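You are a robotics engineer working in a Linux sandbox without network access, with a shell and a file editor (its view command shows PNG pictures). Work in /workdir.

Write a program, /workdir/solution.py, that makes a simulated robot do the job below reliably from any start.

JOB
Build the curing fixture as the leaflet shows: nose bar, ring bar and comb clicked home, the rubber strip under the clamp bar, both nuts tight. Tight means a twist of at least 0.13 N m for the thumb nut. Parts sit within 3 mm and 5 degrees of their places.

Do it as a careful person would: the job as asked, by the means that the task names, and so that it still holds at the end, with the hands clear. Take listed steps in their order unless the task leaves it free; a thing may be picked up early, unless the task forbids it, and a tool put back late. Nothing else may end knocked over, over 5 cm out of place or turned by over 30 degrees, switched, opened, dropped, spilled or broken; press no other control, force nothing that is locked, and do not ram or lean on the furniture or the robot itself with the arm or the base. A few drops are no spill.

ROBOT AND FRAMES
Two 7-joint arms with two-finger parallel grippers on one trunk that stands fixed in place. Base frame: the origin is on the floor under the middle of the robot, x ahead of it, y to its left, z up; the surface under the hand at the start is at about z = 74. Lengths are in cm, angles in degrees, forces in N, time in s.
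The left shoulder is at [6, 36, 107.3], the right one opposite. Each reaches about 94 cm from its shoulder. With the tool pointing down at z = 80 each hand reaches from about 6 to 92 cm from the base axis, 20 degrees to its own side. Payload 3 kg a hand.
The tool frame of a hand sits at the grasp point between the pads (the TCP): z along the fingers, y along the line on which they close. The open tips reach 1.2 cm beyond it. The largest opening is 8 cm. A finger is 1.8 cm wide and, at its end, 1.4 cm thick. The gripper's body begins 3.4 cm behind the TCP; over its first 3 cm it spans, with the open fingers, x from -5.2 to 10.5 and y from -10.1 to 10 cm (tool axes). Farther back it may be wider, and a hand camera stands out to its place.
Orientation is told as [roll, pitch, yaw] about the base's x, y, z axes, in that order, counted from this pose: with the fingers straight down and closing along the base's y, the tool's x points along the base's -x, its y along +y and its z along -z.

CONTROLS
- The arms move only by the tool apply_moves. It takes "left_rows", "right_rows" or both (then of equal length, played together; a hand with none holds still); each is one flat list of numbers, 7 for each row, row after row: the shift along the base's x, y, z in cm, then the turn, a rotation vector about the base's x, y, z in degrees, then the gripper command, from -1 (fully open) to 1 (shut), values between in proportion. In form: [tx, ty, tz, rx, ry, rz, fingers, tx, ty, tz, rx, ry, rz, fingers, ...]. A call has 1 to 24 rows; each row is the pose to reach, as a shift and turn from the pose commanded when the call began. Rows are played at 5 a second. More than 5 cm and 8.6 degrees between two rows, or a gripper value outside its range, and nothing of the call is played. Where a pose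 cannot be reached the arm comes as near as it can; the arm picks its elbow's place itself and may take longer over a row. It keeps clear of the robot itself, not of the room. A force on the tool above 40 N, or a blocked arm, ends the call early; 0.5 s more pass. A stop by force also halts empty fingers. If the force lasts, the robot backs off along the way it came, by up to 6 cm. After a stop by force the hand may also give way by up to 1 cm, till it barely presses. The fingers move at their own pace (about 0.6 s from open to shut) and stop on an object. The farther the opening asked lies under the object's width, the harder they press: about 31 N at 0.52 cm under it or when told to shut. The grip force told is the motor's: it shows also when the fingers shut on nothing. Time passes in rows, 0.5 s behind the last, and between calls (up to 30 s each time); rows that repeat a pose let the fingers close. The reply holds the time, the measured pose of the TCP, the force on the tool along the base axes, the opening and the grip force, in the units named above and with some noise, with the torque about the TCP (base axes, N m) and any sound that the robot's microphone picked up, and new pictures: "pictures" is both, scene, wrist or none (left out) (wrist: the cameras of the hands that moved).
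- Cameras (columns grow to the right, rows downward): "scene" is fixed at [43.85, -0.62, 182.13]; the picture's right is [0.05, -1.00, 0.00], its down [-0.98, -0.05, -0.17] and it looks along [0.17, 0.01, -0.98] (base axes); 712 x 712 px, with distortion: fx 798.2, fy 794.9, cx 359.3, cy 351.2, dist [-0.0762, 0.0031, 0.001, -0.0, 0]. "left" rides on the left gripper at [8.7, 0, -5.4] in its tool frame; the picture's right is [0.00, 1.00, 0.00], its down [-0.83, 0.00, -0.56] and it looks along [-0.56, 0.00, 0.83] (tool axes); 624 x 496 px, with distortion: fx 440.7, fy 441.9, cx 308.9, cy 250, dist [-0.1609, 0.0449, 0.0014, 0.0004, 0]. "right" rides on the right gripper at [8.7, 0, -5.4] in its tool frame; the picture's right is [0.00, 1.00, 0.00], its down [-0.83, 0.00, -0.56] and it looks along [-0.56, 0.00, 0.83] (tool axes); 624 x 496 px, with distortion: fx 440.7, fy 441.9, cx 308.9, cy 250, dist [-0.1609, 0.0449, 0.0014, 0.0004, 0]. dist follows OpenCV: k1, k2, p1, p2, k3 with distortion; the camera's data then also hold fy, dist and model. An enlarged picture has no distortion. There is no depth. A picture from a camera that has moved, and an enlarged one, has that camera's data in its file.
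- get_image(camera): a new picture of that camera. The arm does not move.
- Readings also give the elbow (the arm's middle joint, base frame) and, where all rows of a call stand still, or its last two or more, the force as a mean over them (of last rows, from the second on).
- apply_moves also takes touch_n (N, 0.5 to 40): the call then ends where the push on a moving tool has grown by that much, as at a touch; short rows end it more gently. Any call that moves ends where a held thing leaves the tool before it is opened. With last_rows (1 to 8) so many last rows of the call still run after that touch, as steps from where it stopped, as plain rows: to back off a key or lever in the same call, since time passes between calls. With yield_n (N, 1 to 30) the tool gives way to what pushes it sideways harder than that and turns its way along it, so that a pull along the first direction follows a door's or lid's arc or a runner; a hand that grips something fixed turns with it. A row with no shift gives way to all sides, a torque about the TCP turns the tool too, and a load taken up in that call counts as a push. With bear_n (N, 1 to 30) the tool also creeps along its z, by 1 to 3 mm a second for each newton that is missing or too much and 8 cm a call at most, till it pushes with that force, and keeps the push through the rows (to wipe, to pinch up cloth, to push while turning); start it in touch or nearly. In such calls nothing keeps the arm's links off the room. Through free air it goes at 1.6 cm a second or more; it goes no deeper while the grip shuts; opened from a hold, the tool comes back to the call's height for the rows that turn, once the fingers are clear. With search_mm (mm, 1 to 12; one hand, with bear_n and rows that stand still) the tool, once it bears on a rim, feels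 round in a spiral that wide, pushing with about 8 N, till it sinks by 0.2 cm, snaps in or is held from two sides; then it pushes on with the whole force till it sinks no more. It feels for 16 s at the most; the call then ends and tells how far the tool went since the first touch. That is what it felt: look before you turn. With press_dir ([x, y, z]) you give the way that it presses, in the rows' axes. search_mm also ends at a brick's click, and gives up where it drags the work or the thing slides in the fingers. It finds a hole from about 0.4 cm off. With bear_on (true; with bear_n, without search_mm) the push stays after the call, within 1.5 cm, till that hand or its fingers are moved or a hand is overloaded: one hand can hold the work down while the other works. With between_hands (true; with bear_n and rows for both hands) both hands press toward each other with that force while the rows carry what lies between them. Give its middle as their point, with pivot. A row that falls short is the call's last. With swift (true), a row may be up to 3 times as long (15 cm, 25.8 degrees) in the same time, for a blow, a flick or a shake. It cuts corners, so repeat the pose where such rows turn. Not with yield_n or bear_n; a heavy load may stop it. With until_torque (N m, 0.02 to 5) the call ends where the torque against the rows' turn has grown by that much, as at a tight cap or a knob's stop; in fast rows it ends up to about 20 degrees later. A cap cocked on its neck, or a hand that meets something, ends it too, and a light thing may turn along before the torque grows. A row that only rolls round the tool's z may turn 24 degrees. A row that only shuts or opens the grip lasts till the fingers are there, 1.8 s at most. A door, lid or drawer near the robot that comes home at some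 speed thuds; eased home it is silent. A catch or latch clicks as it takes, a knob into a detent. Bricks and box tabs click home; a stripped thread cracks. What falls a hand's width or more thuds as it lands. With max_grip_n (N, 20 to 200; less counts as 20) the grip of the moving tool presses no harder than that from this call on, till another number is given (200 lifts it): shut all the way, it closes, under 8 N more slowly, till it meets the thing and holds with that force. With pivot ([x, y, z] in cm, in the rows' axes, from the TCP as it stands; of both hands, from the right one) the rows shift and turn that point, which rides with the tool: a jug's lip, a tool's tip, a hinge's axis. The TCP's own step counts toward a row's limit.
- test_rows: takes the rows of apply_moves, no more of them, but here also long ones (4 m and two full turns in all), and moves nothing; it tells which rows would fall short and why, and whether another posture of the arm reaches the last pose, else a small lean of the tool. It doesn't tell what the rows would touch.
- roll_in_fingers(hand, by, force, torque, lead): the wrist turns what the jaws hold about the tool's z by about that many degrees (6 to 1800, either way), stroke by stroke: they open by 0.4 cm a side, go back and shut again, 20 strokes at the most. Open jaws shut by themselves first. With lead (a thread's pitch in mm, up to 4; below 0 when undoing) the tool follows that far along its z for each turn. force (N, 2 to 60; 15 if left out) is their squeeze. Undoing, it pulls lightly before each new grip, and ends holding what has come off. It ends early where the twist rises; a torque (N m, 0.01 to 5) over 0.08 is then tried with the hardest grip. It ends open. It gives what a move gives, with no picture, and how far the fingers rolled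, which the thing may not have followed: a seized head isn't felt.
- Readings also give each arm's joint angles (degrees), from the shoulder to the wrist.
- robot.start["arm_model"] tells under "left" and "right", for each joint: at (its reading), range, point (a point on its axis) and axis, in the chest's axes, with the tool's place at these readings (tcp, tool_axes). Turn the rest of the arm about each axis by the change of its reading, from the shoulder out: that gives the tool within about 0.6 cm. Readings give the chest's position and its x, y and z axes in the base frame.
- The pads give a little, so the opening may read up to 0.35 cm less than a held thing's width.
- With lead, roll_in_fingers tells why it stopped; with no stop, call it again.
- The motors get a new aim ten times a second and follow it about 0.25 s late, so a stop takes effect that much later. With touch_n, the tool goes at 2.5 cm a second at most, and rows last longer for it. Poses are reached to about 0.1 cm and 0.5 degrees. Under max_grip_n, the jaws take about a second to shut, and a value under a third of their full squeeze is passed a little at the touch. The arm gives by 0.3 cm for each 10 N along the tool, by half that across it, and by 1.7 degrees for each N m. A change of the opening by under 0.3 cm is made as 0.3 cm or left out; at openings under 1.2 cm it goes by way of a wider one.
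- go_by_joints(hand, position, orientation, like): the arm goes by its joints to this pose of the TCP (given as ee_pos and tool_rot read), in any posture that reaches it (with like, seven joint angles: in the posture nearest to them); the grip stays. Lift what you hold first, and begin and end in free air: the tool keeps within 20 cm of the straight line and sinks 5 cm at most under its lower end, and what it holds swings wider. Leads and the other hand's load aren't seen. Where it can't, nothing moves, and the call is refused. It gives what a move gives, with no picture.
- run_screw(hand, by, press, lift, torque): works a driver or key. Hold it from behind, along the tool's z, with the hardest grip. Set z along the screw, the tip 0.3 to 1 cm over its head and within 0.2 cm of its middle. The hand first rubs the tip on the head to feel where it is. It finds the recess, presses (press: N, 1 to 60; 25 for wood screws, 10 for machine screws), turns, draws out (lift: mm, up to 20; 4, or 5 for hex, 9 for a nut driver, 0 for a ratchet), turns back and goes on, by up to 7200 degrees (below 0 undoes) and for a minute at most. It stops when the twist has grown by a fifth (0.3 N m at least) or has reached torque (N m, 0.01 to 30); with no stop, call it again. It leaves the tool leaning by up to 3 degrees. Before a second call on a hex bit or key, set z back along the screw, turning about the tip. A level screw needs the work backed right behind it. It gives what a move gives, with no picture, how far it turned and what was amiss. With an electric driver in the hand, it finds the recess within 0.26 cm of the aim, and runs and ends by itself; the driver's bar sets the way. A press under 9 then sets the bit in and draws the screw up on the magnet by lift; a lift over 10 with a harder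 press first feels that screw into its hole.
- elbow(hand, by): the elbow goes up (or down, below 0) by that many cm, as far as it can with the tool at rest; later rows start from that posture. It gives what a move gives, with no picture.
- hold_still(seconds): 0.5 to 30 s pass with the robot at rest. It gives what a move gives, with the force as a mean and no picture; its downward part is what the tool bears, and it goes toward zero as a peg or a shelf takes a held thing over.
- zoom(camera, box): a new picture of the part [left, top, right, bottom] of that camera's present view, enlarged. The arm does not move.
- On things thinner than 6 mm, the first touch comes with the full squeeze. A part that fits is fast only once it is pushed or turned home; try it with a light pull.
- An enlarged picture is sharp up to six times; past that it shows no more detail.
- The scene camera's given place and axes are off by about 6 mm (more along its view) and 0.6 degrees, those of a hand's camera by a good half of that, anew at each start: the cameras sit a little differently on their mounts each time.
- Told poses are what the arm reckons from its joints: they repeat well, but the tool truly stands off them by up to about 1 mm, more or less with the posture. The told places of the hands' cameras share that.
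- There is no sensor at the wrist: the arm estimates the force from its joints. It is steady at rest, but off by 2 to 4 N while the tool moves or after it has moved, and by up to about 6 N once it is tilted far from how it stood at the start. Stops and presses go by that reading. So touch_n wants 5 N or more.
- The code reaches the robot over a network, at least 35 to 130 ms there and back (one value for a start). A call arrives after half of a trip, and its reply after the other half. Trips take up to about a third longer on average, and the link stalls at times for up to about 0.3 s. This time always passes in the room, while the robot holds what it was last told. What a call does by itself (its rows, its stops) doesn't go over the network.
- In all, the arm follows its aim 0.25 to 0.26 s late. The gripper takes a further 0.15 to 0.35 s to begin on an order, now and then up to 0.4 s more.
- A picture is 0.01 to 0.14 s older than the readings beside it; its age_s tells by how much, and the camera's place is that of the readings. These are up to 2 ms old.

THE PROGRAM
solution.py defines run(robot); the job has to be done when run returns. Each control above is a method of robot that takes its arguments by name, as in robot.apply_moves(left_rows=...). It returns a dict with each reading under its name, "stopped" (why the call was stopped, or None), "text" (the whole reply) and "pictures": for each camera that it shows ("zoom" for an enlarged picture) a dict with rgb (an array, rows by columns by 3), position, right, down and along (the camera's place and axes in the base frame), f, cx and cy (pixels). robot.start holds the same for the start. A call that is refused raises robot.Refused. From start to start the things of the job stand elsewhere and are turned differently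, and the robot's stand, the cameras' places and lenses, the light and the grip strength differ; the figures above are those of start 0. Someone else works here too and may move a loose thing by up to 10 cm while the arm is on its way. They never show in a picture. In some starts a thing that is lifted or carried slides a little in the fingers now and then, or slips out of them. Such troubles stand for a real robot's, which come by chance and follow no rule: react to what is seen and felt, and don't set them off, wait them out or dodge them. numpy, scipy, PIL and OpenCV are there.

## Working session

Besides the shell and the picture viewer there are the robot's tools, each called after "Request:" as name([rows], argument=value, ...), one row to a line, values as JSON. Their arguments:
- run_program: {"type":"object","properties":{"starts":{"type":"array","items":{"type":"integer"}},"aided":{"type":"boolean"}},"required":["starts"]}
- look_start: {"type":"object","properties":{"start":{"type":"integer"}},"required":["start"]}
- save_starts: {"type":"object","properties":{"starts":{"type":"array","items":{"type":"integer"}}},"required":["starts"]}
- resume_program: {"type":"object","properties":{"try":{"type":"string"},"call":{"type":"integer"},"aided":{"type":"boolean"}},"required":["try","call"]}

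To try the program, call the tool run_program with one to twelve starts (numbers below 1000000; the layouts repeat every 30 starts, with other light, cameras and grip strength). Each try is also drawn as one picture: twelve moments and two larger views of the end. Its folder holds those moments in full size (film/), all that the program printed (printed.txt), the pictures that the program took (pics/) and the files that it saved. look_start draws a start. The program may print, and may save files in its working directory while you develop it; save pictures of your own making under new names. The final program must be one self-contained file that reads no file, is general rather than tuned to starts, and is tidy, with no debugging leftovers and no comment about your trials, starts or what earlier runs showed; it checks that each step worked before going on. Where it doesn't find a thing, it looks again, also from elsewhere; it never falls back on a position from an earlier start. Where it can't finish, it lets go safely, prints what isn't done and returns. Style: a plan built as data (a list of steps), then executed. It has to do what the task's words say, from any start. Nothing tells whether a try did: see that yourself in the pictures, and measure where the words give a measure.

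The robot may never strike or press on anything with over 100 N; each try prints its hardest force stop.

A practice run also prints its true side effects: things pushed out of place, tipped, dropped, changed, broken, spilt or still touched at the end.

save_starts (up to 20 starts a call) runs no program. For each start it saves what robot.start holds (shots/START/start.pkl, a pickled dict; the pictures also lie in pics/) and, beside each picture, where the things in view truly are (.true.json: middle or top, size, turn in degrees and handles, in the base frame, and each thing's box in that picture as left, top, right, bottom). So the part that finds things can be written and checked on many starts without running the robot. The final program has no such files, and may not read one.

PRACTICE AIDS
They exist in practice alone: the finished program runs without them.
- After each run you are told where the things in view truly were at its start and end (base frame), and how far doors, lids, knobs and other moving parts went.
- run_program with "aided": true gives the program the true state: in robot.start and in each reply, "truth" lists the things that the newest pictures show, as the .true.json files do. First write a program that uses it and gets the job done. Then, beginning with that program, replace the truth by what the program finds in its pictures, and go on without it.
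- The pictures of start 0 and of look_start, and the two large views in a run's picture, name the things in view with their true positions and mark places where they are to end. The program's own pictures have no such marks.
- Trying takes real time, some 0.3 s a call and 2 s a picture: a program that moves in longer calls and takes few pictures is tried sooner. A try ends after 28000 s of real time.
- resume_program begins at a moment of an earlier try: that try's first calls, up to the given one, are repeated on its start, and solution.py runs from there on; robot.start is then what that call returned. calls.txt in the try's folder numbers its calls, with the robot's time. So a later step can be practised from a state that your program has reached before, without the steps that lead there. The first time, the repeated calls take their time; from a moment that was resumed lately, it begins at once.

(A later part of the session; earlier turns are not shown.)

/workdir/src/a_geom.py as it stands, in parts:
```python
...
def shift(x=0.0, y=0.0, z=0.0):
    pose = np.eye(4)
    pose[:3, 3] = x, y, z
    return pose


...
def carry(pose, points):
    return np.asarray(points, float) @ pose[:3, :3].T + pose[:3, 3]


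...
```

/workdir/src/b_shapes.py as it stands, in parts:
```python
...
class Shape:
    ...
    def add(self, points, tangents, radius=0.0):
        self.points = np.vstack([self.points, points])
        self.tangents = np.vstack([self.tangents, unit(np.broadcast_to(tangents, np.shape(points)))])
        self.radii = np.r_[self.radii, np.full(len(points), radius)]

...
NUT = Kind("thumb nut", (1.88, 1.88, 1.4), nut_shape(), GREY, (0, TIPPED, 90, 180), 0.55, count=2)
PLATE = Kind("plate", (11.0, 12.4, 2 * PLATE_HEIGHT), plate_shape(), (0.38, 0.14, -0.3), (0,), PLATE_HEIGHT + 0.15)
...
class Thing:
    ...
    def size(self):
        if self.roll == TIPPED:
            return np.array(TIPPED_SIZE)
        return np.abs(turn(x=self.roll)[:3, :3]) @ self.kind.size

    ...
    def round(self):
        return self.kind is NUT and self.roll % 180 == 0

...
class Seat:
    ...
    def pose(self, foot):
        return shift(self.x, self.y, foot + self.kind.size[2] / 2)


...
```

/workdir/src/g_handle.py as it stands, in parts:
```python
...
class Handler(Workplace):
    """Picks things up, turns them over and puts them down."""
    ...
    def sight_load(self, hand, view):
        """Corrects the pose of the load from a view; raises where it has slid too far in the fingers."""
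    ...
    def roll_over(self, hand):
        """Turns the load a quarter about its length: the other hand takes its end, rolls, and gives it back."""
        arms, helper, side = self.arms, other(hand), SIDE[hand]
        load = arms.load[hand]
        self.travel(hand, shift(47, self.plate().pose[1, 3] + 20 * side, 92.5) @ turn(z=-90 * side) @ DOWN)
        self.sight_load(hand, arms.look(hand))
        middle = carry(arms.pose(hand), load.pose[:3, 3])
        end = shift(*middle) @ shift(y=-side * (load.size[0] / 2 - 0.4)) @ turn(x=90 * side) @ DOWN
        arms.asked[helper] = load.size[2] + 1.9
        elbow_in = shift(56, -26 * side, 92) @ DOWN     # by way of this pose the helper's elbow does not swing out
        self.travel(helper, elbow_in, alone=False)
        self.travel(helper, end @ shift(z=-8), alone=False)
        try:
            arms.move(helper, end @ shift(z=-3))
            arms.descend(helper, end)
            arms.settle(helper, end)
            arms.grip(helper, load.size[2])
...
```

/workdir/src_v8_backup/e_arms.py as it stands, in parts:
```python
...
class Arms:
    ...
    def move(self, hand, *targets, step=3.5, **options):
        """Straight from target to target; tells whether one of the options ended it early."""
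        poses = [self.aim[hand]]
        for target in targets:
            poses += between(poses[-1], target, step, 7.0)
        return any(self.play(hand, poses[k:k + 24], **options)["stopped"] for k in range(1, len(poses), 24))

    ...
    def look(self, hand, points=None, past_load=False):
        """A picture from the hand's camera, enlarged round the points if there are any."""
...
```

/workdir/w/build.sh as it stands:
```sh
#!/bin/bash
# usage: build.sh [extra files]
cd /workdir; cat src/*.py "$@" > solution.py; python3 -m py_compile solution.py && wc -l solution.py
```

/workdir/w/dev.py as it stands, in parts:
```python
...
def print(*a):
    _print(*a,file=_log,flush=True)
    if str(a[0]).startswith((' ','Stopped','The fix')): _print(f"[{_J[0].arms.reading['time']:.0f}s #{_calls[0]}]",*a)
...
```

```bash
cd /workdir; rm -rf src_v9_backup; cp -r src src_v9_backup; python3 - <<'E'
import sys; sys.path.insert(0,'w')
p='src/g_handle.py'; s=open(p).read()
old="""        self.sight_load(hand, arms.look(hand))
        middle = carry(arms.pose(hand), load.pose[:3, 3])
"""
new="""        self.sight_load(hand, arms.look(hand))
        load.sure = False       # should the helper miss its end, it is put down and taken anew
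        middle = carry(arms.pose(hand), load.pose[:3, 3])
"""
assert s.count(old)==1; open(p,'w').write(s.replace(old,new))
E
cat > w/force_along.py <<'E'

# ---- development only: the first grip on each bar is set off its middle without the program knowing
_done=set(); _rng=np.random.default_rng(); _app=Handler.approach
def _approach(self,thing,hand,tool,opening):
    grip=_app(self,thing,hand,tool,opening)
    if thing.kind not in (PLATE,NUT) and thing.kind not in _done and len(self.calibrated)==2 and not thing.fallen:
        _done.add(thing.kind); d=_rng.choice([-1,-1,1])*_rng.uniform(1.0,thing.size[0]/2+0.5)
        print(' FORCED',thing.kind.name,thing.roll,round(d,1))
        self.arms.move(hand,self.arms.aim[hand]@shift(x=d),step=0.5,touch_n=8)
    return grip
Handler.approach=_approach
E
w/build.sh w/dev.py w/force_along.py
```

```text
2295 solution.py
```

Request:
run_program(starts=[395,396,397,398,399,400])

```text
start 395: the program ran to its end; ended at 1285 s after 715 calls; force stops 0; side effects: none; picture: runs/072_start395/film.png
truly, at the start (base frame, cm): fixture plate middle [62.2, -34.1, 76.6], turned 157.0 degrees; rubber strip middle [75.0, -18.3, 74.4], turned 110.0 degrees; clamp bar middle [57.3, -16.8, 74.4], turned 111.0 degrees; slotted nose bar middle [82.9, -25.5, 74.4], turned 103.0 degrees; brass ring bar middle [75.2, 6.7, 74.4], turned 20.0 degrees; cord comb middle [78.4, -6.0, 74.5], turned 80.0 degrees; thumb nut middle [70.4, -6.1, 74.7], turned 40.0 degrees; thumb nut middle [77.7, -32.6, 74.7], turned 134.0 degrees; blue connector middle [74.0, 28.0, 77.2], turned -90.0 degrees; beige connector middle [74.0, 31.2, 77.2], turned -90.0 degrees
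truly, at the end (base frame, cm): fixture plate middle [50.0, 1.2, 76.6], turned 175.0 degrees; rubber strip middle [50.5, 5.9, 77.1], turned -5.0 degrees; clamp bar middle [50.5, 5.9, 77.9], turned 175.0 degrees; slotted nose bar middle [49.6, -3.6, 77.2], turned -5.0 degrees; brass ring bar middle [49.9, -0.4, 77.2], turned -5.0 degrees; cord comb middle [50.1, 2.6, 77.7], turned -5.0 degrees; thumb nut middle [46.2, 6.3, 79.0], turned -78.0 degrees; thumb nut middle [54.6, 5.5, 79.0], turned 9.0 degrees; blue connector middle [74.0, 28.0, 77.2], turned -90.0 degrees; connector rack middle [74.0, 36.0, 74.8], turned -90.0 degrees
[105s #65]  push nose bar ('nose bar', array([-3.41, -0.8 ]), '', 'right', '(83.11,-24.92,74.45 h103.2)', '(81.65,-24.83,74.45 h70.1)')
[119s #72]  FORCED nose bar 0 -2.1
[129s #79]  push nose bar ('nose bar', array([-3.44, -0.67]), '', 'right', '(82.62,-25.73,74.45 h101.0)', '(81.16,-25.59,74.45 h68.0)')
[190s #120]  FORCED ring bar 0 -4.0
[219s #137]   the right hand shut to 0.0 cm on a part of 0.9 cm
[301s #196]  FORCED comb 90 -2.0
[330s #214]   the left hand shut to 0.0 cm on a part of 1.1 cm
[429s #274]  FORCED rubber strip 0 -5.7
[440s #282]   the rubber strip has slid in the fingers
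[506s #326]  FORCED clamp bar 0 -3.3
[517s #335]   the clamp bar has slid in the fingers
[592s #370]   the clamp bar does not go in
[1285s #715] The fixture is built.

start 396: the program ran to its end; ended at 1399 s after 768 calls; force stops 0; side effects: none; picture: runs/072_start396/film.png
truly, at the start (base frame, cm): fixture plate middle [63.2, -1.1, 76.6], turned -136.0 degrees; rubber strip middle [45.4, 21.6, 74.4], turned 71.0 degrees; clamp bar middle [60.3, 13.4, 74.4], turned -6.0 degrees; slotted nose bar middle [64.4, -17.4, 74.4], turned 27.0 degrees; brass ring bar middle [40.2, 1.3, 74.4], turned -139.0 degrees; cord comb middle [48.9, 3.7, 74.5], turned -97.0 degrees; thumb nut middle [48.2, -23.5, 74.7], turned 88.0 degrees; thumb nut middle [49.5, -17.7, 74.7], turned 88.0 degrees; blue connector middle [59.0, 38.0, 77.2], turned -90.0 degrees; beige connector middle [59.0, 41.2, 77.2], turned -90.0 degrees; blue connector middle [59.0, 44.4, 77.2], turned -90.0 degrees; teal connector middle [59.0, 47.6, 77.2], turned -90.0 degrees; connector rack middle [59.0, 46.0, 74.8], turned -90.0 degrees; beige connector middle [59.0, 50.8, 77.2], turned -90.0 degrees; teal connector middle [59.0, 54.0, 77.2], turned -90.0 degrees; holder knob middle [68.5, 50.0, 75.4], turned -90.0 degrees
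truly, at the end (base frame, cm): fixture plate middle [55.7, -1.2, 76.6], turned 177.0 degrees; rubber strip middle [55.9, 3.5, 77.1], turned 177.0 degrees; clamp bar middle [55.9, 3.5, 77.9], turned 177.0 degrees; slotted nose bar middle [55.5, -6.0, 77.2], turned 177.0 degrees; brass ring bar middle [55.7, -2.8, 77.2], turned -3.0 degrees; cord comb middle [55.8, 0.2, 77.7], turned 177.0 degrees; thumb nut middle [60.2, 3.3, 79.0], turned -56.0 degrees; thumb nut middle [51.8, 3.7, 79.0], turned -2.0 degrees; blue connector middle [59.0, 38.0, 77.2], turned -90.0 degrees; beige connector middle [59.0, 41.2, 77.2], turned -90.0 degrees; blue connector middle [59.0, 44.4, 77.2], turned -90.0 degrees; connector rack middle [59.0, 46.0, 74.8], turned -90.0 degrees
[149s #86]  FORCED nose bar 0 2.6
[182s #109]   the nose bar slipped out of the right hand
[290s #178]  FORCED ring bar 0 3.8
[336s #205]   the ring bar slipped out of the left hand
[525s #323]  FORCED comb -90 4.5
[634s #389]  FORCED rubber strip 0 5.1
[715s #439]  FORCED clamp bar 0 -4.2
[1399s #768] The fixture is built.

start 397: the program ran to its end; ended at 1623 s after 981 calls; force stops 4, the hardest at 40 N; side effects: none; picture: runs/072_start397/film.png
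truly, at the start (base frame, cm): fixture plate middle [60.4, 2.3, 76.6], turned 178.0 degrees; rubber strip middle [62.6, 31.0, 74.4], turned 21.0 degrees; clamp bar middle [46.1, 10.4, 74.4], turned -14.0 degrees; slotted nose bar middle [56.9, -25.1, 74.4], turned 115.0 degrees; brass ring bar middle [69.2, 13.7, 74.4], turned -102.0 degrees; cord comb middle [38.0, 2.1, 74.5], turned -37.0 degrees; thumb nut middle [58.1, -13.7, 74.7], turned 147.0 degrees; thumb nut middle [52.0, -11.3, 74.7], turned -93.0 degrees; leaflet middle [85.4, 1.2, 87.3], turned -95.0 degrees; connector rack middle [59.0, 56.0, 74.8], turned -90.0 degrees
truly, at the end (base frame, cm): fixture plate middle [53.9, 2.9, 76.6], turned 180.0 degrees; rubber strip middle [53.8, 7.6, 77.1], turned 1.0 degrees; clamp bar middle [53.9, 7.6, 77.9], turned -180.0 degrees; slotted nose bar middle [53.9, -1.9, 77.2], turned 180.0 degrees; brass ring bar middle [53.9, 1.3, 77.2], turned 0.0 degrees; cord comb middle [53.9, 4.3, 77.7], turned 180.0 degrees; thumb nut middle [58.1, 7.6, 79.0], turned -11.0 degrees; thumb nut middle [49.7, 7.6, 79.0], turned 170.0 degrees; blue connector middle [59.0, 48.0, 77.2], turned -90.0 degrees; connector rack middle [59.0, 56.0, 74.8], turned -90.0 degrees
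[138s #81]  FORCED nose bar 0 -4.4
[182s #113]  trace nose bar 0.76 0.94 0 (5.63,4.80,0.29 h-174.5) tilt [0.56 0.  ] t010
[276s #169]  push ring bar ('ring bar', array([-5.83,  1.43]), '', 'left', '(69.30,13.56,74.45 h76.2)', '(63.47,14.99,74.45 h76.2)')
[292s #177]  FORCED ring bar 0 -4.1
[381s #244]  FORCED comb -90 1.2
[461s #294]   the left arm was stopped: stopped in row 1 (left hand): the force on the tool passed its limit at 40 N (the readings are from after the stop); the commanded pose is now the measured one
[534s #352]   the left arm was stopped: stopped in row 1 (left hand): the force on the tool passed its limit at 40 N (the readings are from after the stop); the commanded pose is now the measured one
[595s #398]   the left arm was stopped: stopped in row 1 (left hand): the force on the tool passed its limit at 40 N (the readings are from after the stop); the commanded pose is now the measured one
[656s #443]   the left arm was stopped: stopped in row 1 (left hand): the force on the tool passed its limit at 40 N (the readings are from after the stop); the commanded pose is now the measured one
[726s #497]   the comb has not clicked
[830s #564]  FORCED rubber strip 0 4.0
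[893s #609]  FORCED clamp bar 0 4.5
[1623s #981] The fixture is built.

start 398: the program ran to its end; ended at 1379 s after 804 calls; force stops 0; side effects: none; picture: runs/072_start398/film.png
truly, at the start (base frame, cm): fixture plate middle [58.8, -1.9, 76.6], turned 156.0 degrees; rubber strip middle [59.9, 17.7, 74.4], turned -51.0 degrees; clamp bar middle [81.8, 5.4, 74.4], turned 79.0 degrees; slotted nose bar middle [75.0, -4.2, 74.4], turned 167.0 degrees; brass ring bar middle [76.9, 20.6, 74.4], turned -23.0 degrees; cord comb middle [76.7, -16.7, 74.5], turned 3.0 degrees; thumb nut middle [75.7, 5.0, 74.7], turned -9.0 degrees; thumb nut middle [70.2, 11.6, 74.7], turned -52.0 degrees; blue connector middle [74.0, 43.0, 77.2], turned -90.0 degrees; beige connector middle [74.0, 46.2, 77.2], turned -90.0 degrees; blue connector middle [74.0, 49.4, 77.2], turned -90.0 degrees
truly, at the end (base frame, cm): fixture plate middle [49.0, -0.3, 76.6], turned 177.0 degrees; rubber strip middle [49.3, 4.4, 77.1], turned -3.0 degrees; clamp bar middle [49.3, 4.4, 77.9], turned 177.0 degrees; slotted nose bar middle [48.8, -5.1, 77.2], turned 177.0 degrees; brass ring bar middle [48.9, -1.9, 77.2], turned -3.0 degrees; cord comb middle [49.1, 1.1, 77.7], turned -3.0 degrees; thumb nut middle [53.4, 4.2, 79.0], turned -111.0 degrees; thumb nut middle [45.0, 4.6, 79.0], turned 25.0 degrees; blue connector middle [74.0, 43.0, 77.2], turned -90.0 degrees; beige connector middle [74.0, 46.2, 77.2], turned -90.0 degrees; blue connector middle [74.0, 49.4, 77.2], turned -90.0 degrees; teal connector middle [74.0, 52.6, 77.2], turned -90.0 degrees; connector rack middle [74.0, 51.0, 74.8], turned -90.0 degrees; beige connector middle [74.0,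 55.8, 77.2], turned -90.0 degrees
[104s #63]  FORCED nose bar 0 -4.2
[144s #93]  trace nose bar 0.40 0.85 0 (5.46,4.71,0.41 h-171.6) tilt [ 0.56 -0.04] t009
[244s #154]  FORCED ring bar 0 -2.1
[254s #162]   the ring bar has slid in the fingers
[339s #223]  FORCED comb 90 -1.9
[472s #316]   the comb has not clicked
[558s #379]  FORCED rubber strip 0 -5.0
[601s #414]  push clamp bar ('clamp bar', array([-3.44,  0.65]), '', 'left', '(82.04,5.19,74.40 h79.3)', '(80.37,5.06,74.40 h109.5)')
[615s #420]  FORCED clamp bar 0 -2.6
[625s #427]  push clamp bar ('clamp bar', array([-2.95,  0.56]), '', 'left', '(81.84,5.43,74.40 h79.3)', '(78.90,5.98,74.40 h79.3)')
[1379s #804] The fixture is built.

start 399: the program ran to its end; ended at 1378 s after 776 calls; force stops 0; side effects: none; picture: runs/072_start399/film.png
truly, at the start (base frame, cm): fixture plate middle [73.7, 0.9, 76.6], turned -111.0 degrees; rubber strip middle [71.7, 18.7, 74.4], turned 136.0 degrees; clamp bar middle [66.7, -13.8, 74.4], turned -14.0 degrees; slotted nose bar middle [54.7, 3.6, 74.4], turned -72.0 degrees; brass ring bar middle [61.6, 3.6, 74.4], turned -86.0 degrees; cord comb middle [76.5, -24.9, 74.5], turned -171.0 degrees; thumb nut middle [88.5, -23.0, 74.7], turned 20.0 degrees; thumb nut middle [64.3, -18.4, 74.7], turned 87.0 degrees
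truly, at the end (base frame, cm): fixture plate middle [49.1, 0.5, 76.6], turned -179.0 degrees; rubber strip middle [49.0, 5.2, 77.1], turned -179.0 degrees; clamp bar middle [49.0, 5.3, 77.9], turned 1.0 degrees; slotted nose bar middle [49.2, -4.3, 77.2], turned 1.0 degrees; brass ring bar middle [49.2, -1.1, 77.2], turned 1.0 degrees; cord comb middle [49.1, 1.9, 77.7], turned -179.0 degrees; thumb nut middle [44.8, 5.1, 79.0], turned -158.0 degrees; thumb nut middle [53.2, 5.3, 79.0], turned -55.0 degrees; blue connector middle [74.0, 43.0, 77.2], turned -90.0 degrees; beige connector middle [74.0, 46.2, 77.2], turned -90.0 degrees; blue connector middle [74.0, 49.4, 77.2], turned -90.0 degrees; teal connector middle [74.0, 52.6, 77.2], turned -90.0 degrees; connector rack middle [74.0, 51.0, 74.8], turned -90.0 degrees; beige connector middle [74.0, 55.8, 77.2], turned -90.0 degrees; teal connector middle [74.0, 59.0, 77.2], turned -90.0 degrees; holder knob middle [83.5, 55.0, 75.4], turned -90.0 degrees
[136s #77]  FORCED nose bar 0 -2.5
[188s #111]  trace nose bar 0.80 0.89 0 (2.43,4.72,1.02 h178.8) tilt [-0.12 -0.02] t010
[297s #172]  FORCED ring bar 0 -2.4
[375s #228]  FORCED comb -90 -2.4
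[380s #233]   the comb slipped out of the right hand
[408s #251]   the comb slipped out of the right hand
[513s #321]  FORCED rubber strip 0 -3.4
[572s #366]  FORCED clamp bar 0 -2.6
[618s #388]   the clamp bar does not go in
[685s #437]   the thumb nut slipped out of the right hand
[1378s #776] The fixture is built.

start 400: the program ran to its end; ended at 1594 s after 913 calls; force stops 0; side effects: none; picture: runs/072_start400/film.png
truly, at the start (base frame, cm): fixture plate middle [69.0, -2.3, 76.6], turned 92.0 degrees; rubber strip middle [66.4, 22.5, 74.4], turned -166.0 degrees; clamp bar middle [58.7, -6.0, 74.4], turned 105.0 degrees; slotted nose bar middle [65.0, -23.0, 74.4], turned -65.0 degrees; brass ring bar middle [70.2, 12.1, 74.4], turned 47.0 degrees; cord comb middle [47.6, 0.8, 74.5], turned 19.0 degrees; thumb nut middle [57.7, -21.6, 74.7], turned -52.0 degrees; thumb nut middle [77.4, 9.2, 74.7], turned 81.0 degrees; blue connector middle [69.0, 38.0, 77.2], turned -90.0 degrees; beige connector middle [69.0, 41.2, 77.2], turned -90.0 degrees; blue connector middle [69.0, 44.4, 77.2], turned -90.0 degrees; teal connector middle [69.0, 47.6, 77.2], turned -90.0 degrees; connector rack middle [69.0, 46.0, 74.8], turned -90.0 degrees; beige connector middle [69.0, 50.8, 77.2], turned -90.0 degrees; teal connector middle [69.0, 54.0, 77.2], turned -90.0 degrees; holder knob middle [78.5, 50.0, 75.4], turned -90.0 degrees
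truly, at the end (base frame, cm): fixture plate middle [45.6, 0.1, 76.6], turned -11.0 degrees; rubber strip middle [44.7, -4.6, 77.1], turned 169.0 degrees; clamp bar middle [44.7, -4.6, 77.9], turned -12.0 degrees; slotted nose bar middle [46.6, 4.8, 77.2], turned 169.0 degrees; brass ring bar middle [45.9, 1.6, 77.2], turned 169.0 degrees; cord comb middle [45.4, -1.3, 77.7], turned -11.0 degrees; thumb nut middle [40.6, -3.7, 79.0], turned -57.0 degrees; thumb nut middle [48.8, -5.4, 79.0], turned -30.0 degrees; blue connector middle [69.0, 38.0, 77.2], turned -90.0 degrees; beige connector middle [69.0, 41.2, 77.2], turned -90.0 degrees; blue connector middle [69.0, 44.4, 77.2], turned -90.0 degrees; teal connector middle [69.0, 47.6, 77.2], turned -90.0 degrees; beige connector middle [69.0, 50.8, 77.2], turned -90.0 degrees; connector rack middle [69.0, 46.0, 74.8], turned -90.0 degrees; teal connector middle [69.0, 54.0, 77.2], turned -90.0 degrees; holder knob middle [78.5, 50.0, 75.4], turned -90.0 degrees
[140s #80]  FORCED nose bar 0 -1.9
[190s #111]  trace nose bar 0.81 0.82 180 (-1.71,4.85,0.93 h179.4) tilt [ 0.09 -0.03] t010
[267s #165]  FORCED ring bar 0 -3.2
[272s #169]   the ring bar slipped out of the left hand
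[309s #188]   the ring bar slipped out of the left hand
[454s #278]   the ring bar slipped out of the left hand
[514s #323]  FORCED comb 90 -4.2
[540s #340]   the left hand shut to 0.0 cm on a part of 1.1 cm
[643s #398]   the comb does not go in
[647s #400]   the comb slipped out of the right hand
[704s #443]  FORCED rubber strip 0 3.6
[711s #448]   the rubber strip slipped out of the left hand
[768s #487]  FORCED clamp bar 0 5.0
[832s #536]   the thumb nut slipped out of the left hand
[832s #537]   the left arm was stopped: stopped in row 1 (left hand): the held thing left the tool; the commanded pose is now the measured one
[1046s #596]  push thumb nut ('thumb nut', array([-4.15, -4.33]), '', 'left', '(77.25,7.66,74.94 h-13.8)', '(73.10,3.32,74.94 h-13.8)')
[1594s #913] The fixture is built.
```

```bash
cd /workdir/runs; awk '/FORCED comb/{p=1} p{print} /lay the rubber/{exit}' 072_start397/log.txt | cut -c1-230 | head -90
```

```text
 FORCED comb -90 1.2
  [384s #247] take right comb w 1.7 pose [ 0.08 -0.01 -0.87 -0.    0.    0.23] seen-pose [-0.02  0.    0.02 -0.   -0.11  0.01] True [0.6, 0.54, 0.43, 0.6] roll -90 stripes 0.0
  [388s #250] load comb True [0.58, 0.58] corr [ 0.07 -0.02 -0.04  0.08  0.19 -0.03] o028
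  [408s #263] take right comb w 1.02 pose [ 0.45 -0.04 -1.13  0.   -0.    0.31] seen-pose [-0.1   0.01  0.06 -0.03  0.33  0.02] True [0.58, 0.54, 0.47, 0.67] roll 0 stripes 1.0
  [424s #270] load comb True [0.74, 0.74] corr [ 0.08  0.05 -0.04 -0.14  0.04 -0.  ] o029
  [424s #270] sight plate 0 0.99 (53.79,3.41,76.70 h179.7) moved [-0.16 -0.14 -0.17] o030
  [426s #273] load comb True [0.82, 0.65] corr [ 0.01  0.03 -0.01 -0.04  0.01 -0.2 ] o031
  [426s #273] sight plate 0 0.99 (53.80,3.43,76.70 h179.8) moved [ 0.04 -0.03  0.05] o032
  [427s #274] lower right (53.30,4.78,78.95 h179.6) mouth 0.42
  [429s #275] apply_moves right {'bear_n': 10} pos [53.4, 4.84, 79.32] F [-1.8, -2.8, 9.2] w 1.02   
  [431s #276] apply_moves right {'bear_n': 10} pos [53.4, 4.85, 79.32] F [-2.6, -3.4, 11.2] w 1.02   
  [439s #277] apply_moves right {'bear_n': 10, 'search_mm': 3} pos [53.41, 4.86, 79.03] F [-1.6, -0.7, 1.7] w 1.02   stopped in row 3 (right hand): it sank and bears again, or is held from two sides; the com
  [439s #277] lowered to [-0.11  0.08 -0.08  0.04 -1.85  0.21]
  [441s #279] note comb 0 0.00 (53.99,4.90,77.88 h-0.5) False
  [444s #282] sight plate 0 0.96 (53.83,3.49,76.70 h179.4) moved [ 0.   -0.07 -0.37] o033
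  [444s #282] seat comb foot 0.111 [0.63]
  [444s #282] step ended 
click the comb home
  [451s #285] sight plate 0 0.86 (53.68,3.29,76.70 h179.5) moved [0.18 0.19 0.08] o034
  [461s #294] apply_moves left {} pos [53.83, 4.66, 80.08] F [1.5, -1.3, 2.1] w 1.0   stopped in row 1 (left hand): the force on the tool passed its limit at 40 N (the readings
  [461s #294] bear_down left 33.0 2.1 [-0.11 -0.02 -0.33] [34.5, 29.6, -1.2, 122.3, -0.1, 27.3, 33.2] 28
  the left arm was stopped: stopped in row 1 (left hand): the force on the tool passed its limit at 40 N (the readings are from after the stop); the commanded pose is now the measured one
  [467s #297] look_over 54 3
  [471s #300] note plate 0 0.86 (53.77,3.35,76.70 h179.4) True
  [476s #302] sight plate 0 0.84 (53.71,3.31,76.70 h179.4) moved [ 0.06  0.04 -0.03] o035
  [485s #311] bear_down left 33.0 34.0 [-0.09 -0.01 -0.36] [33.7, 29.8, -0.5, 122.1, 0.1, 27.4, 33.0] 28
  [493s #315] sight plate 0 0.87 (53.91,3.47,76.70 h179.3) moved [-0.18 -0.18 -0.12] o036
  [503s #325] bear_down right 33.0 34.4 [-0.09  0.01 -0.04] [35.0, 33.8, 0.8, 116.9, -1.0, 29.3, 37.1] 29
  [511s #329] sight plate 0 0.80 (53.73,3.31,76.70 h179.5) moved [0.2  0.17 0.12] o037
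  [522s #340] bear_down left 33.0 33.5 [-0.12 -0.08 -0.05] [35.0, 33.5, 0.6, 117.4, -0.5, 29.0, 35.2] 29
  [525s #344] sight plate 0 0.85 (53.79,3.28,76.70 h179.5) moved [-0.03  0.03  0.02] o038
  [534s #352] apply_moves left {} pos [53.86, 4.67, 80.09] F [-0.9, -0.9, 1.1] w 0.0   stopped in row 1 (left hand): the force on the tool passed its limit at 40 N (the readings
  [534s #352] bear_down left 33.0 1.1 [-0.05  0.   -0.33] [33.5, 29.6, -0.3, 122.3, -1.0, 27.2, 33.9] 28
  the left arm was stopped: stopped in row 1 (left hand): the force on the tool passed its limit at 40 N (the readings are from after the stop); the commanded pose is now the measured one
  [538s #354] look_over 54 3
  [543s #357] note plate 0 0.84 (53.85,3.29,76.70 h179.5) True
  [547s #359] sight plate 0 0.83 (53.81,3.25,76.70 h179.5) moved [ 0.04  0.04 -0.  ] o039
  [556s #367] bear_down left 33.0 34.5 [-0.1  -0.06 -0.34] [32.5, 30.0, 0.7, 121.7, -1.3, 27.8, 34.0] 28
  [564s #371] sight plate 0 0.86 (54.01,3.39,76.70 h179.4) moved [-0.18 -0.16 -0.13] o040
  [575s #382] bear_down right 33.0 35.3 [-0.1   0.06 -0.06] [32.9, 33.9, 2.7, 116.6, -3.1, 29.5, 38.3] 29
  [583s #386] sight plate 0 0.83 (53.85,3.22,76.70 h179.5) moved [0.2  0.19 0.06] o041
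  [595s #398] apply_moves left {} pos [54.08, 1.53, 78.89] F [-3.3, -5.8, 5.4] w 0.82   stopped in row 1 (left hand): the force on the tool passed its limit at 40 N (the readings
  [595s #398] bear_down left 33.0 5.4 [-0.23 -0.09 -0.04] [33.9, 33.6, 1.7, 117.1, -1.8, 29.2, 36.4] 29
  the left arm was stopped: stopped in row 1 (left hand): the force on the tool passed its limit at 40 N (the readings are from after the stop); the commanded pose is now the measured one
  [601s #401] look_over 54 3
  [606s #404] note plate 0 0.85 (53.91,3.29,76.70 h179.6) True
  [610s #406] sight plate 0 0.85 (53.89,3.23,76.70 h179.6) moved [ 0.02  0.06 -0.03] o042
  [619s #414] bear_down left 33.0 33.1 [-0.03 -0.01 -0.32] [31.1, 29.9, 1.9, 121.9, -2.7, 27.6, 34.7] 28
  [627s #418] sight plate 0 0.86 (54.07,3.39,76.70 h179.5) moved [-0.16 -0.18 -0.05] o043
  [637s #428] bear_down right 33.0 34.5 [-0.08  0.03 -0.04] [31.2, 34.0, 4.3, 116.6, -4.9, 29.4, 39.1] 29
  [645s #432] sight plate 0 0.82 (53.92,3.22,76.70 h179.7) moved [0.18 0.19 0.08] o044
  [656s #443] apply_moves left {} pos [54.13, 1.49, 78.91] F [0.2, -2.4, 1.3] w 0.0   stopped in row 1 (left hand): the force on the tool passed its limit at 40 N (the readings
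  [656s #443] bear_down left 33.0 1.3 [-0.2  -0.12 -0.06] [32.9, 33.7, 2.6, 116.9, -2.8, 29.3, 37.5] 29
  the left arm was stopped: stopped in row 1 (left hand): the force on the tool passed its limit at 40 N (the readings are from after the stop); the commanded pose is now the measured one
  [661s #445] look_over 54 3
  [665s #448] note plate 0 0.85 (53.98,3.27,76.70 h179.7) True
  [670s #450] sight plate 0 0.85 (53.98,3.25,76.70 h179.7) moved [-0.    0.02 -0.01] o045
  [677s #457] bear_down left 33.0 33.2 [-0.01 -0.06 -0.33] [30.1, 30.0, 2.9, 121.9, -3.6, 27.4, 35.3] 28
  [685s #461] sight plate 0 0.85 (54.14,3.37,76.70 h179.6) moved [-0.14 -0.14 -0.13] o046
  [695s #471] bear_down right 33.0 34.0 [-0.03  0.04 -0.08] [29.9, 34.1, 5.5, 116.5, -6.4, 29.6, 40.1] 30
  [704s #475] sight plate 0 0.82 (54.01,3.24,76.70 h179.8) moved [0.17 0.15 0.11] o047
  [714s #485] bear_down left 33.0 34.9 [-0.09 -0.04 -0.01] [30.6, 33.9, 4.7, 116.9, -5.3, 29.5, 39.1] 29
  [716s #488] sight plate 0 0.85 (54.02,3.19,76.70 h179.8) moved [-0.01  0.05 -0.02] o048
  [725s #496] bear_down left 33.0 34.9 [-0.05 -0.06 -0.33] [28.9, 30.2, 4.0, 121.4, -5.7, 28.0, 37.2] 28
  [726s #497] note comb 0 0.00 (54.05,4.57,77.80 h179.9) True
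  the comb has not clicked
  [730s #499] look_over 54 3
  [734s #502] note plate 0 0.87 (54.10,3.25,76.70 h179.8) True
  [734s #502] approach comb FALLEN left [  0.    0.    1.3   0.   -0.  180. ] open 2.5 78 49.2
  [746s #509] take left comb w 1.02 pose [   0.     -0.     -1.25   -0.     -0.   -180.  ] seen-pose () False [0.17, 0.17, 0.29, 0.34] roll 0 stripes 1.0
  [747s #510] put_down left comb (38.00,-5.20,76.15 h90.0)
  [756s #514] apply_moves left {'touch_n': 8} pos [38.03, -5.24, 76.3] F [2.5, -1.0, 2.1] w 1.02   stopped in row 9 (left hand): the force on the tool changed by as much as was asked; the c
  [757s #515] note comb 0 0.00 (38.03,-5.24,74.90 h89.9) False
  [758s #516] look_over 38 -5
  [767s #520] note comb 0 0.98 (37.98,-6.26,74.90 h89.6) True
  [767s #520] approach comb  left [  0.     0.     1.15   0.    -0.   180.  ] open 2.5 7 45.4
  [777s #523] sight comb 0 0.83 (37.84,-6.50,74.90 h89.8) moved [-0.25  0.14  0.14] o049
  [785s #530] take left comb w 1.02 pose [  -0.24   -0.03   -1.21   -0.     -0.   -179.38] seen-pose [0.01 0.01 0.01 0.01 0.03 0.02] True [0.54, 0.8, 0.69, 0.63] roll 0 stripes 1.0
  [792s #535] load comb True [0.76, 0.76] corr [ 0.12  0.04 -0.03 -0.09 -0.13  0.02] o050
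  [792s #535] sight plate 0 0.95 (54.00,3.08,76.70 h179.9) moved [0.09 0.17 0.09] o051
  [794s #538] load comb True [0.75, 0.74] corr [ 0.   -0.03  0.03 -0.    0.02 -0.14] o052
  [794s #538] sight plate 0 0.95 (54.06,3.10,76.70 h179.9) moved [-0.02 -0.04  0.06] o053
  [797s #541] lower left (54.44,4.55,78.98 h179.4) mouth 0.42
  [799s #542] apply_moves left {'bear_n': 10} pos [54.47, 4.55, 79.23] F [-3.8, 1.9, 8.9] w 1.02   
  [800s #543] apply_moves left {'bear_n': 10} pos [54.48, 4.55, 79.22] F [-4.5, 2.5, 11.1] w 1.02   
  [807s #544] apply_moves left {'bear_n': 10, 'search_mm': 3} pos [54.25, 4.45, 78.98] F [0.0, -0.7, 0.6] w 1.02   stopped in row 3 (left hand): it sank and bears again, or is held from two sides; the comm
  [807s #544] lowered to [ 0.18 -0.1   0.   -0.41  1.02  0.07]
  [809s #546] note comb 0 0.00 (53.86,4.41,77.79 h179.8) False
  [812s #549] sight plate 0 0.95 (53.86,3.01,76.70 h179.2) moved [ 0.22  0.09 -0.7 ] o054
  [812s #549] seat comb foot 0.116 [0.74]
```

```bash
cd /workdir/runs; awk '/FORCED comb/{p=1} p{print} /lay the rubber/{exit}' 072_start398/log.txt | cut -c1-230 | head -70
```

```text
 FORCED comb 90 -1.9
  [342s #226] take right comb w 1.72 pose [-0.35 -0.02 -0.89 -0.    0.    0.54] seen-pose [-0.03 -0.    0.04 -0.   -0.05 -0.02] True [0.48, 0.67, 0.7, 0.69] roll 90 stripes 0.0
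  [347s #229] load comb True [0.69, 0.69] corr [-0.1   0.04  0.02  0.14 -0.13 -0.21] o027
  [368s #243] take right comb w 1.01 pose [-0.03 -0.03 -1.13  0.    0.    0.35] seen-pose [-0.07 -0.    0.05 -0.02 -0.04 -0.01] True [0.82, 0.59, 0.64, 0.82] roll 0 stripes 1.0
  [384s #250] load comb True [0.83, 0.84] corr [ 0.07 -0.04  0.   -0.04  0.04 -0.03] o028
  [384s #250] sight plate 0 0.96 (49.33,0.27,76.70 h179.7) moved [ 0.01  0.01 -0.03] o029
  [386s #254] load comb True [0.81, 0.81] corr [ 0.    0.04 -0.05 -0.03  0.02 -0.19] o030
  [386s #254] sight plate 0 0.97 (49.30,0.30,76.70 h179.7) moved [ 0.06 -0.03 -0.06] o031
  [389s #257] lower right (49.30,1.72,78.95 h179.6) mouth 0.42
  [391s #258] apply_moves right {'bear_n': 10} pos [49.34, 1.7, 79.29] F [-2.0, -1.4, 9.7] w 1.01   
  [393s #259] apply_moves right {'bear_n': 10} pos [49.39, 1.71, 79.19] F [-1.8, -1.5, 9.9] w 1.01   
  [394s #260] apply_moves right {'bear_n': 10} pos [49.4, 1.71, 79.18] F [-0.3, -0.2, 9.6] w 1.01   
  [403s #261] apply_moves right {'bear_n': 10, 'search_mm': 3} pos [48.57, 1.62, 79.07] F [-1.1, 3.9, 1.3] w 1.01   
  [403s #261] lowered to [ 0.73 -0.1  -0.12  0.03  1.77 -0.69]
  [405s #263] note comb 0 0.00 (48.60,1.58,77.90 h0.3) False
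  [408s #266] sight plate 0 0.93 (48.84,0.17,76.70 h179.7) moved [ 0.5   0.12 -0.06] o032
  [408s #266] seat comb foot None [0.45]
  [411s #268] sight plate 0 0.89 (48.86,0.18,76.70 h179.7) moved [ 0.01 -0.02 -0.02] o033
  [411s #268] seat comb foot 0.183 [0.56]
  [411s #268] step ended 
click the comb home
  [419s #271] sight plate 0 0.83 (48.73,0.25,76.70 h179.8) moved [ 0.12 -0.06  0.19] o034
  [426s #278] bear_down left 33.0 33.5 [-0.1  -0.04 -0.32] [34.4, 27.5, 3.9, 126.3, -3.8, 26.5, 40.9] 26
  [435s #282] sight plate 0 0.85 (48.90,0.20,76.70 h179.8) moved [-0.13  0.03 -0.12] o035
  [443s #290] bear_down right 33.0 35.1 [-0.06 -0.09 -0.03] [16.8, 28.7, 17.1, 129.2, -20.2, 24.6, 50.9] 23
  [445s #293] sight plate 0 0.80 (48.91,0.22,76.70 h179.8) moved [ 0.   -0.01  0.02] o036
  [455s #303] bear_down right 33.0 35.0 [-0.01 -0.02 -0.03] [20.1, 30.8, 17.1, 125.0, -19.9, 26.6, 52.8] 25
  [463s #307] sight plate 0 0.83 (48.74,0.25,76.70 h179.9) moved [ 0.18 -0.03  0.08] o037
  [472s #315] bear_down left 33.0 35.6 [-0.09 -0.06 -0.34] [35.0, 27.5, 3.4, 126.4, -3.4, 26.1, 41.0] 26
  [472s #316] note comb 0 0.00 (48.79,1.64,77.80 h179.9) True
  the comb has not clicked
  [477s #318] look_over 49 0
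  [481s #321] note plate 0 0.89 (48.96,0.29,76.70 h179.9) True
  [481s #321] approach comb FALLEN left [  0.    0.    1.3   0.   -0.  180. ] open 2.5 84 46.7
  [494s #328] take left comb w 1.01 pose [  -0.      0.     -1.37   -0.     -0.   -180.  ] seen-pose () False [0.2, 0.18, 0.34, 0.31] roll 0 stripes 1.0
  [495s #329] put_down left comb (47.60,18.80,76.27 h120.0)
  [504s #333] apply_moves left {'touch_n': 8} pos [47.62, 18.76, 76.4] F [0.0, 0.0, 1.8] w 1.01   stopped in row 9 (left hand): the force on the tool changed by as much as was asked; the c
  [505s #334] note comb 0 0.00 (47.62,18.75,74.90 h119.9) False
  [506s #335] look_over 48 19
  [510s #338] note comb 0 0.98 (46.75,20.28,74.90 h119.7) True
  [510s #338] approach comb  left [  0.     0.     1.15   0.    -0.   180.  ] open 2.5 6 36.4
  [515s #340] sight comb 0 0.93 (46.70,20.27,74.90 h119.8) moved [0.01 0.05 0.09] o038
  [524s #347] take left comb w 1.01 pose [  -0.15    0.     -1.16    0.     -0.   -179.84] seen-pose [ 0.02 -0.    0.01  0.02 -0.27  0.01] True [0.79, 0.9, 0.59, 0.9] roll 0 stripes 1.0
  [530s #352] load comb True [0.82, 0.67] corr [ 0.01 -0.02  0.01  0.01 -0.11 -0.27] o039
  [530s #352] sight plate 0 0.97 (48.80,0.25,76.70 h180.0) moved [0.16 0.04 0.02] o040
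  [532s #356] load comb True [0.8, 0.66] corr [ 0.   -0.02  0.   -0.08  0.18  0.05] o041
  [532s #356] sight plate 0 0.97 (48.82,0.25,76.70 h179.9) moved [ 0.02 -0.01 -0.12] o042
  [535s #359] lower left (49.00,1.62,78.92 h-179.9) mouth 0.42
  [537s #360] apply_moves left {'bear_n': 10} pos [49.02, 1.61, 78.9] F [-0.6, 1.5, 6.1] w 1.01   
  [537s #360] lowered to [-0.02 -0.01  0.02 -0.1   0.14  0.27]
  [539s #362] note comb 0 0.00 (48.84,1.68,77.78 h179.7) False
  [542s #365] sight plate 0 0.96 (48.88,0.24,76.70 h179.7) moved [-0.04  0.02 -0.33] o043
  [542s #365] seat comb foot 0.151 [0.82]
  [543s #367] sight plate 0 0.84 (48.84,0.24,76.70 h179.7) moved [ 0.07 -0.01 -0.07] o044
  [548s #371] apply_moves left {} pos [48.87, 1.69, 79.79] F [-7.9, 7.2, 24.1] w 0.0  snap 
  [548s #371] bear_down left 33.0 24.1 [ 0.02  0.07 -0.06] [35.6, 27.8, 2.8, 126.3, -2.9, 26.0, 40.5] 26
  [549s #372] step ended 
lay the rubber strip over the studs
```

```bash
cd /workdir/runs; python3 - <<'E'
import glob,re,numpy as np,collections
F=collections.defaultdict(list); N=collections.Counter()
for f in sorted(glob.glob('0[567]*/log.txt')):
    step=''; prev=''
    for l in open(f):
        if not l.startswith(' '): step=l.strip()
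        m=re.search(r'bear_down (\w+) 33.0 (\S+) \[(.*?)\]',l)
        if m:
            if 'snap' in prev: F[step].append((float(m[2]),f[:12]))
            else: N[step,'stop' if 'passed its limit' in prev else 'none']+=1
        prev=l
for k,v in F.items():
    v.sort(); a=np.array([x[0] for x in v]); print(k,len(a),np.percentile(a,[0,10,50,90,100]),v[-5:])
print(N)
E
grep -l "passed its limit" 0[567]*/log.txt | while read f; do echo $f $(grep -c "apply_moves.*passed its limit" $f); done
```

```text
click the nose bar home 100 [21.5  24.67 27.9  30.6  33.1 ] [(30.9, '070_start381'), (31.0, '053_start264'), (31.1, '062_start326'), (32.5, '061_start315'), (33.1, '053_start267')]
click the ring bar home 102 [ 3.9  25.63 28.25 30.86 34.  ] [(31.5, '068_start351'), (31.8, '054_start309'), (32.8, '053_start267'), (33.3, '062_start331'), (34.0, '053_start260')]
click the comb home 83 [17.5  19.74 23.   25.16 26.7 ] [(25.5, '057_start322'), (25.6, '068_start354'), (25.8, '053_start268'), (26.4, '062_start325'), (26.7, '054_start301')]
Counter({('click the comb home', 'none'): 15, ('click the comb home', 'stop'): 4, ('click the ring bar home', 'stop'): 1, ('click the ring bar home', 'none'): 1})
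053_start260/log.txt 1
057_start322/log.txt 1
058_start301/log.txt 3
058_start315/log.txt 2
059_start301/log.txt 4
059_start315/log.txt 1
061_start315/log.txt 1
062_start324/log.txt 1
062_start330/log.txt 1
068_start348/log.txt 1
069_start361/log.txt 1
072_start397/log.txt 4
```

```bash
cd /workdir; w/build.sh; cp solution.py w/solution_v10.py; diff w/solution_v9.py solution.py; grep -n -i -E "open\(|pickle|development|truth|import " solution.py; head -30 solution.py
```

```text
2168 solution.py
1789a1790
>         load.sure = False       # should the helper miss its end, it is put down and taken anew
2:import itertools
3:from dataclasses import dataclass, field, replace
5:import cv2
6:import numpy as np
7:from scipy import ndimage
8:from scipy.optimize import least_squares
9:from scipy.spatial.transform import Rotation
"""Builds the curing fixture of the leaflet with two arms and their hand cameras."""
import itertools
from dataclasses import dataclass, field, replace

import cv2
import numpy as np
from scipy import ndimage
from scipy.optimize import least_squares
from scipy.spatial.transform import Rotation


class Trouble(Exception):
    """Something did not turn out as the step expected."""


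# ---------------------------------------------------------------- poses (4 x 4, cm, degrees)


def shift(x=0.0, y=0.0, z=0.0):
    pose = np.eye(4)
    pose[:3, 3] = x, y, z
    return pose


def turn(x=0.0, y=0.0, z=0.0):
    """The pose that turns by this rotation vector."""
    pose = np.eye(4)
    pose[:3, :3] = cv2.Rodrigues(np.radians([x, y, z]).astype(float))[0]
    return pose
```

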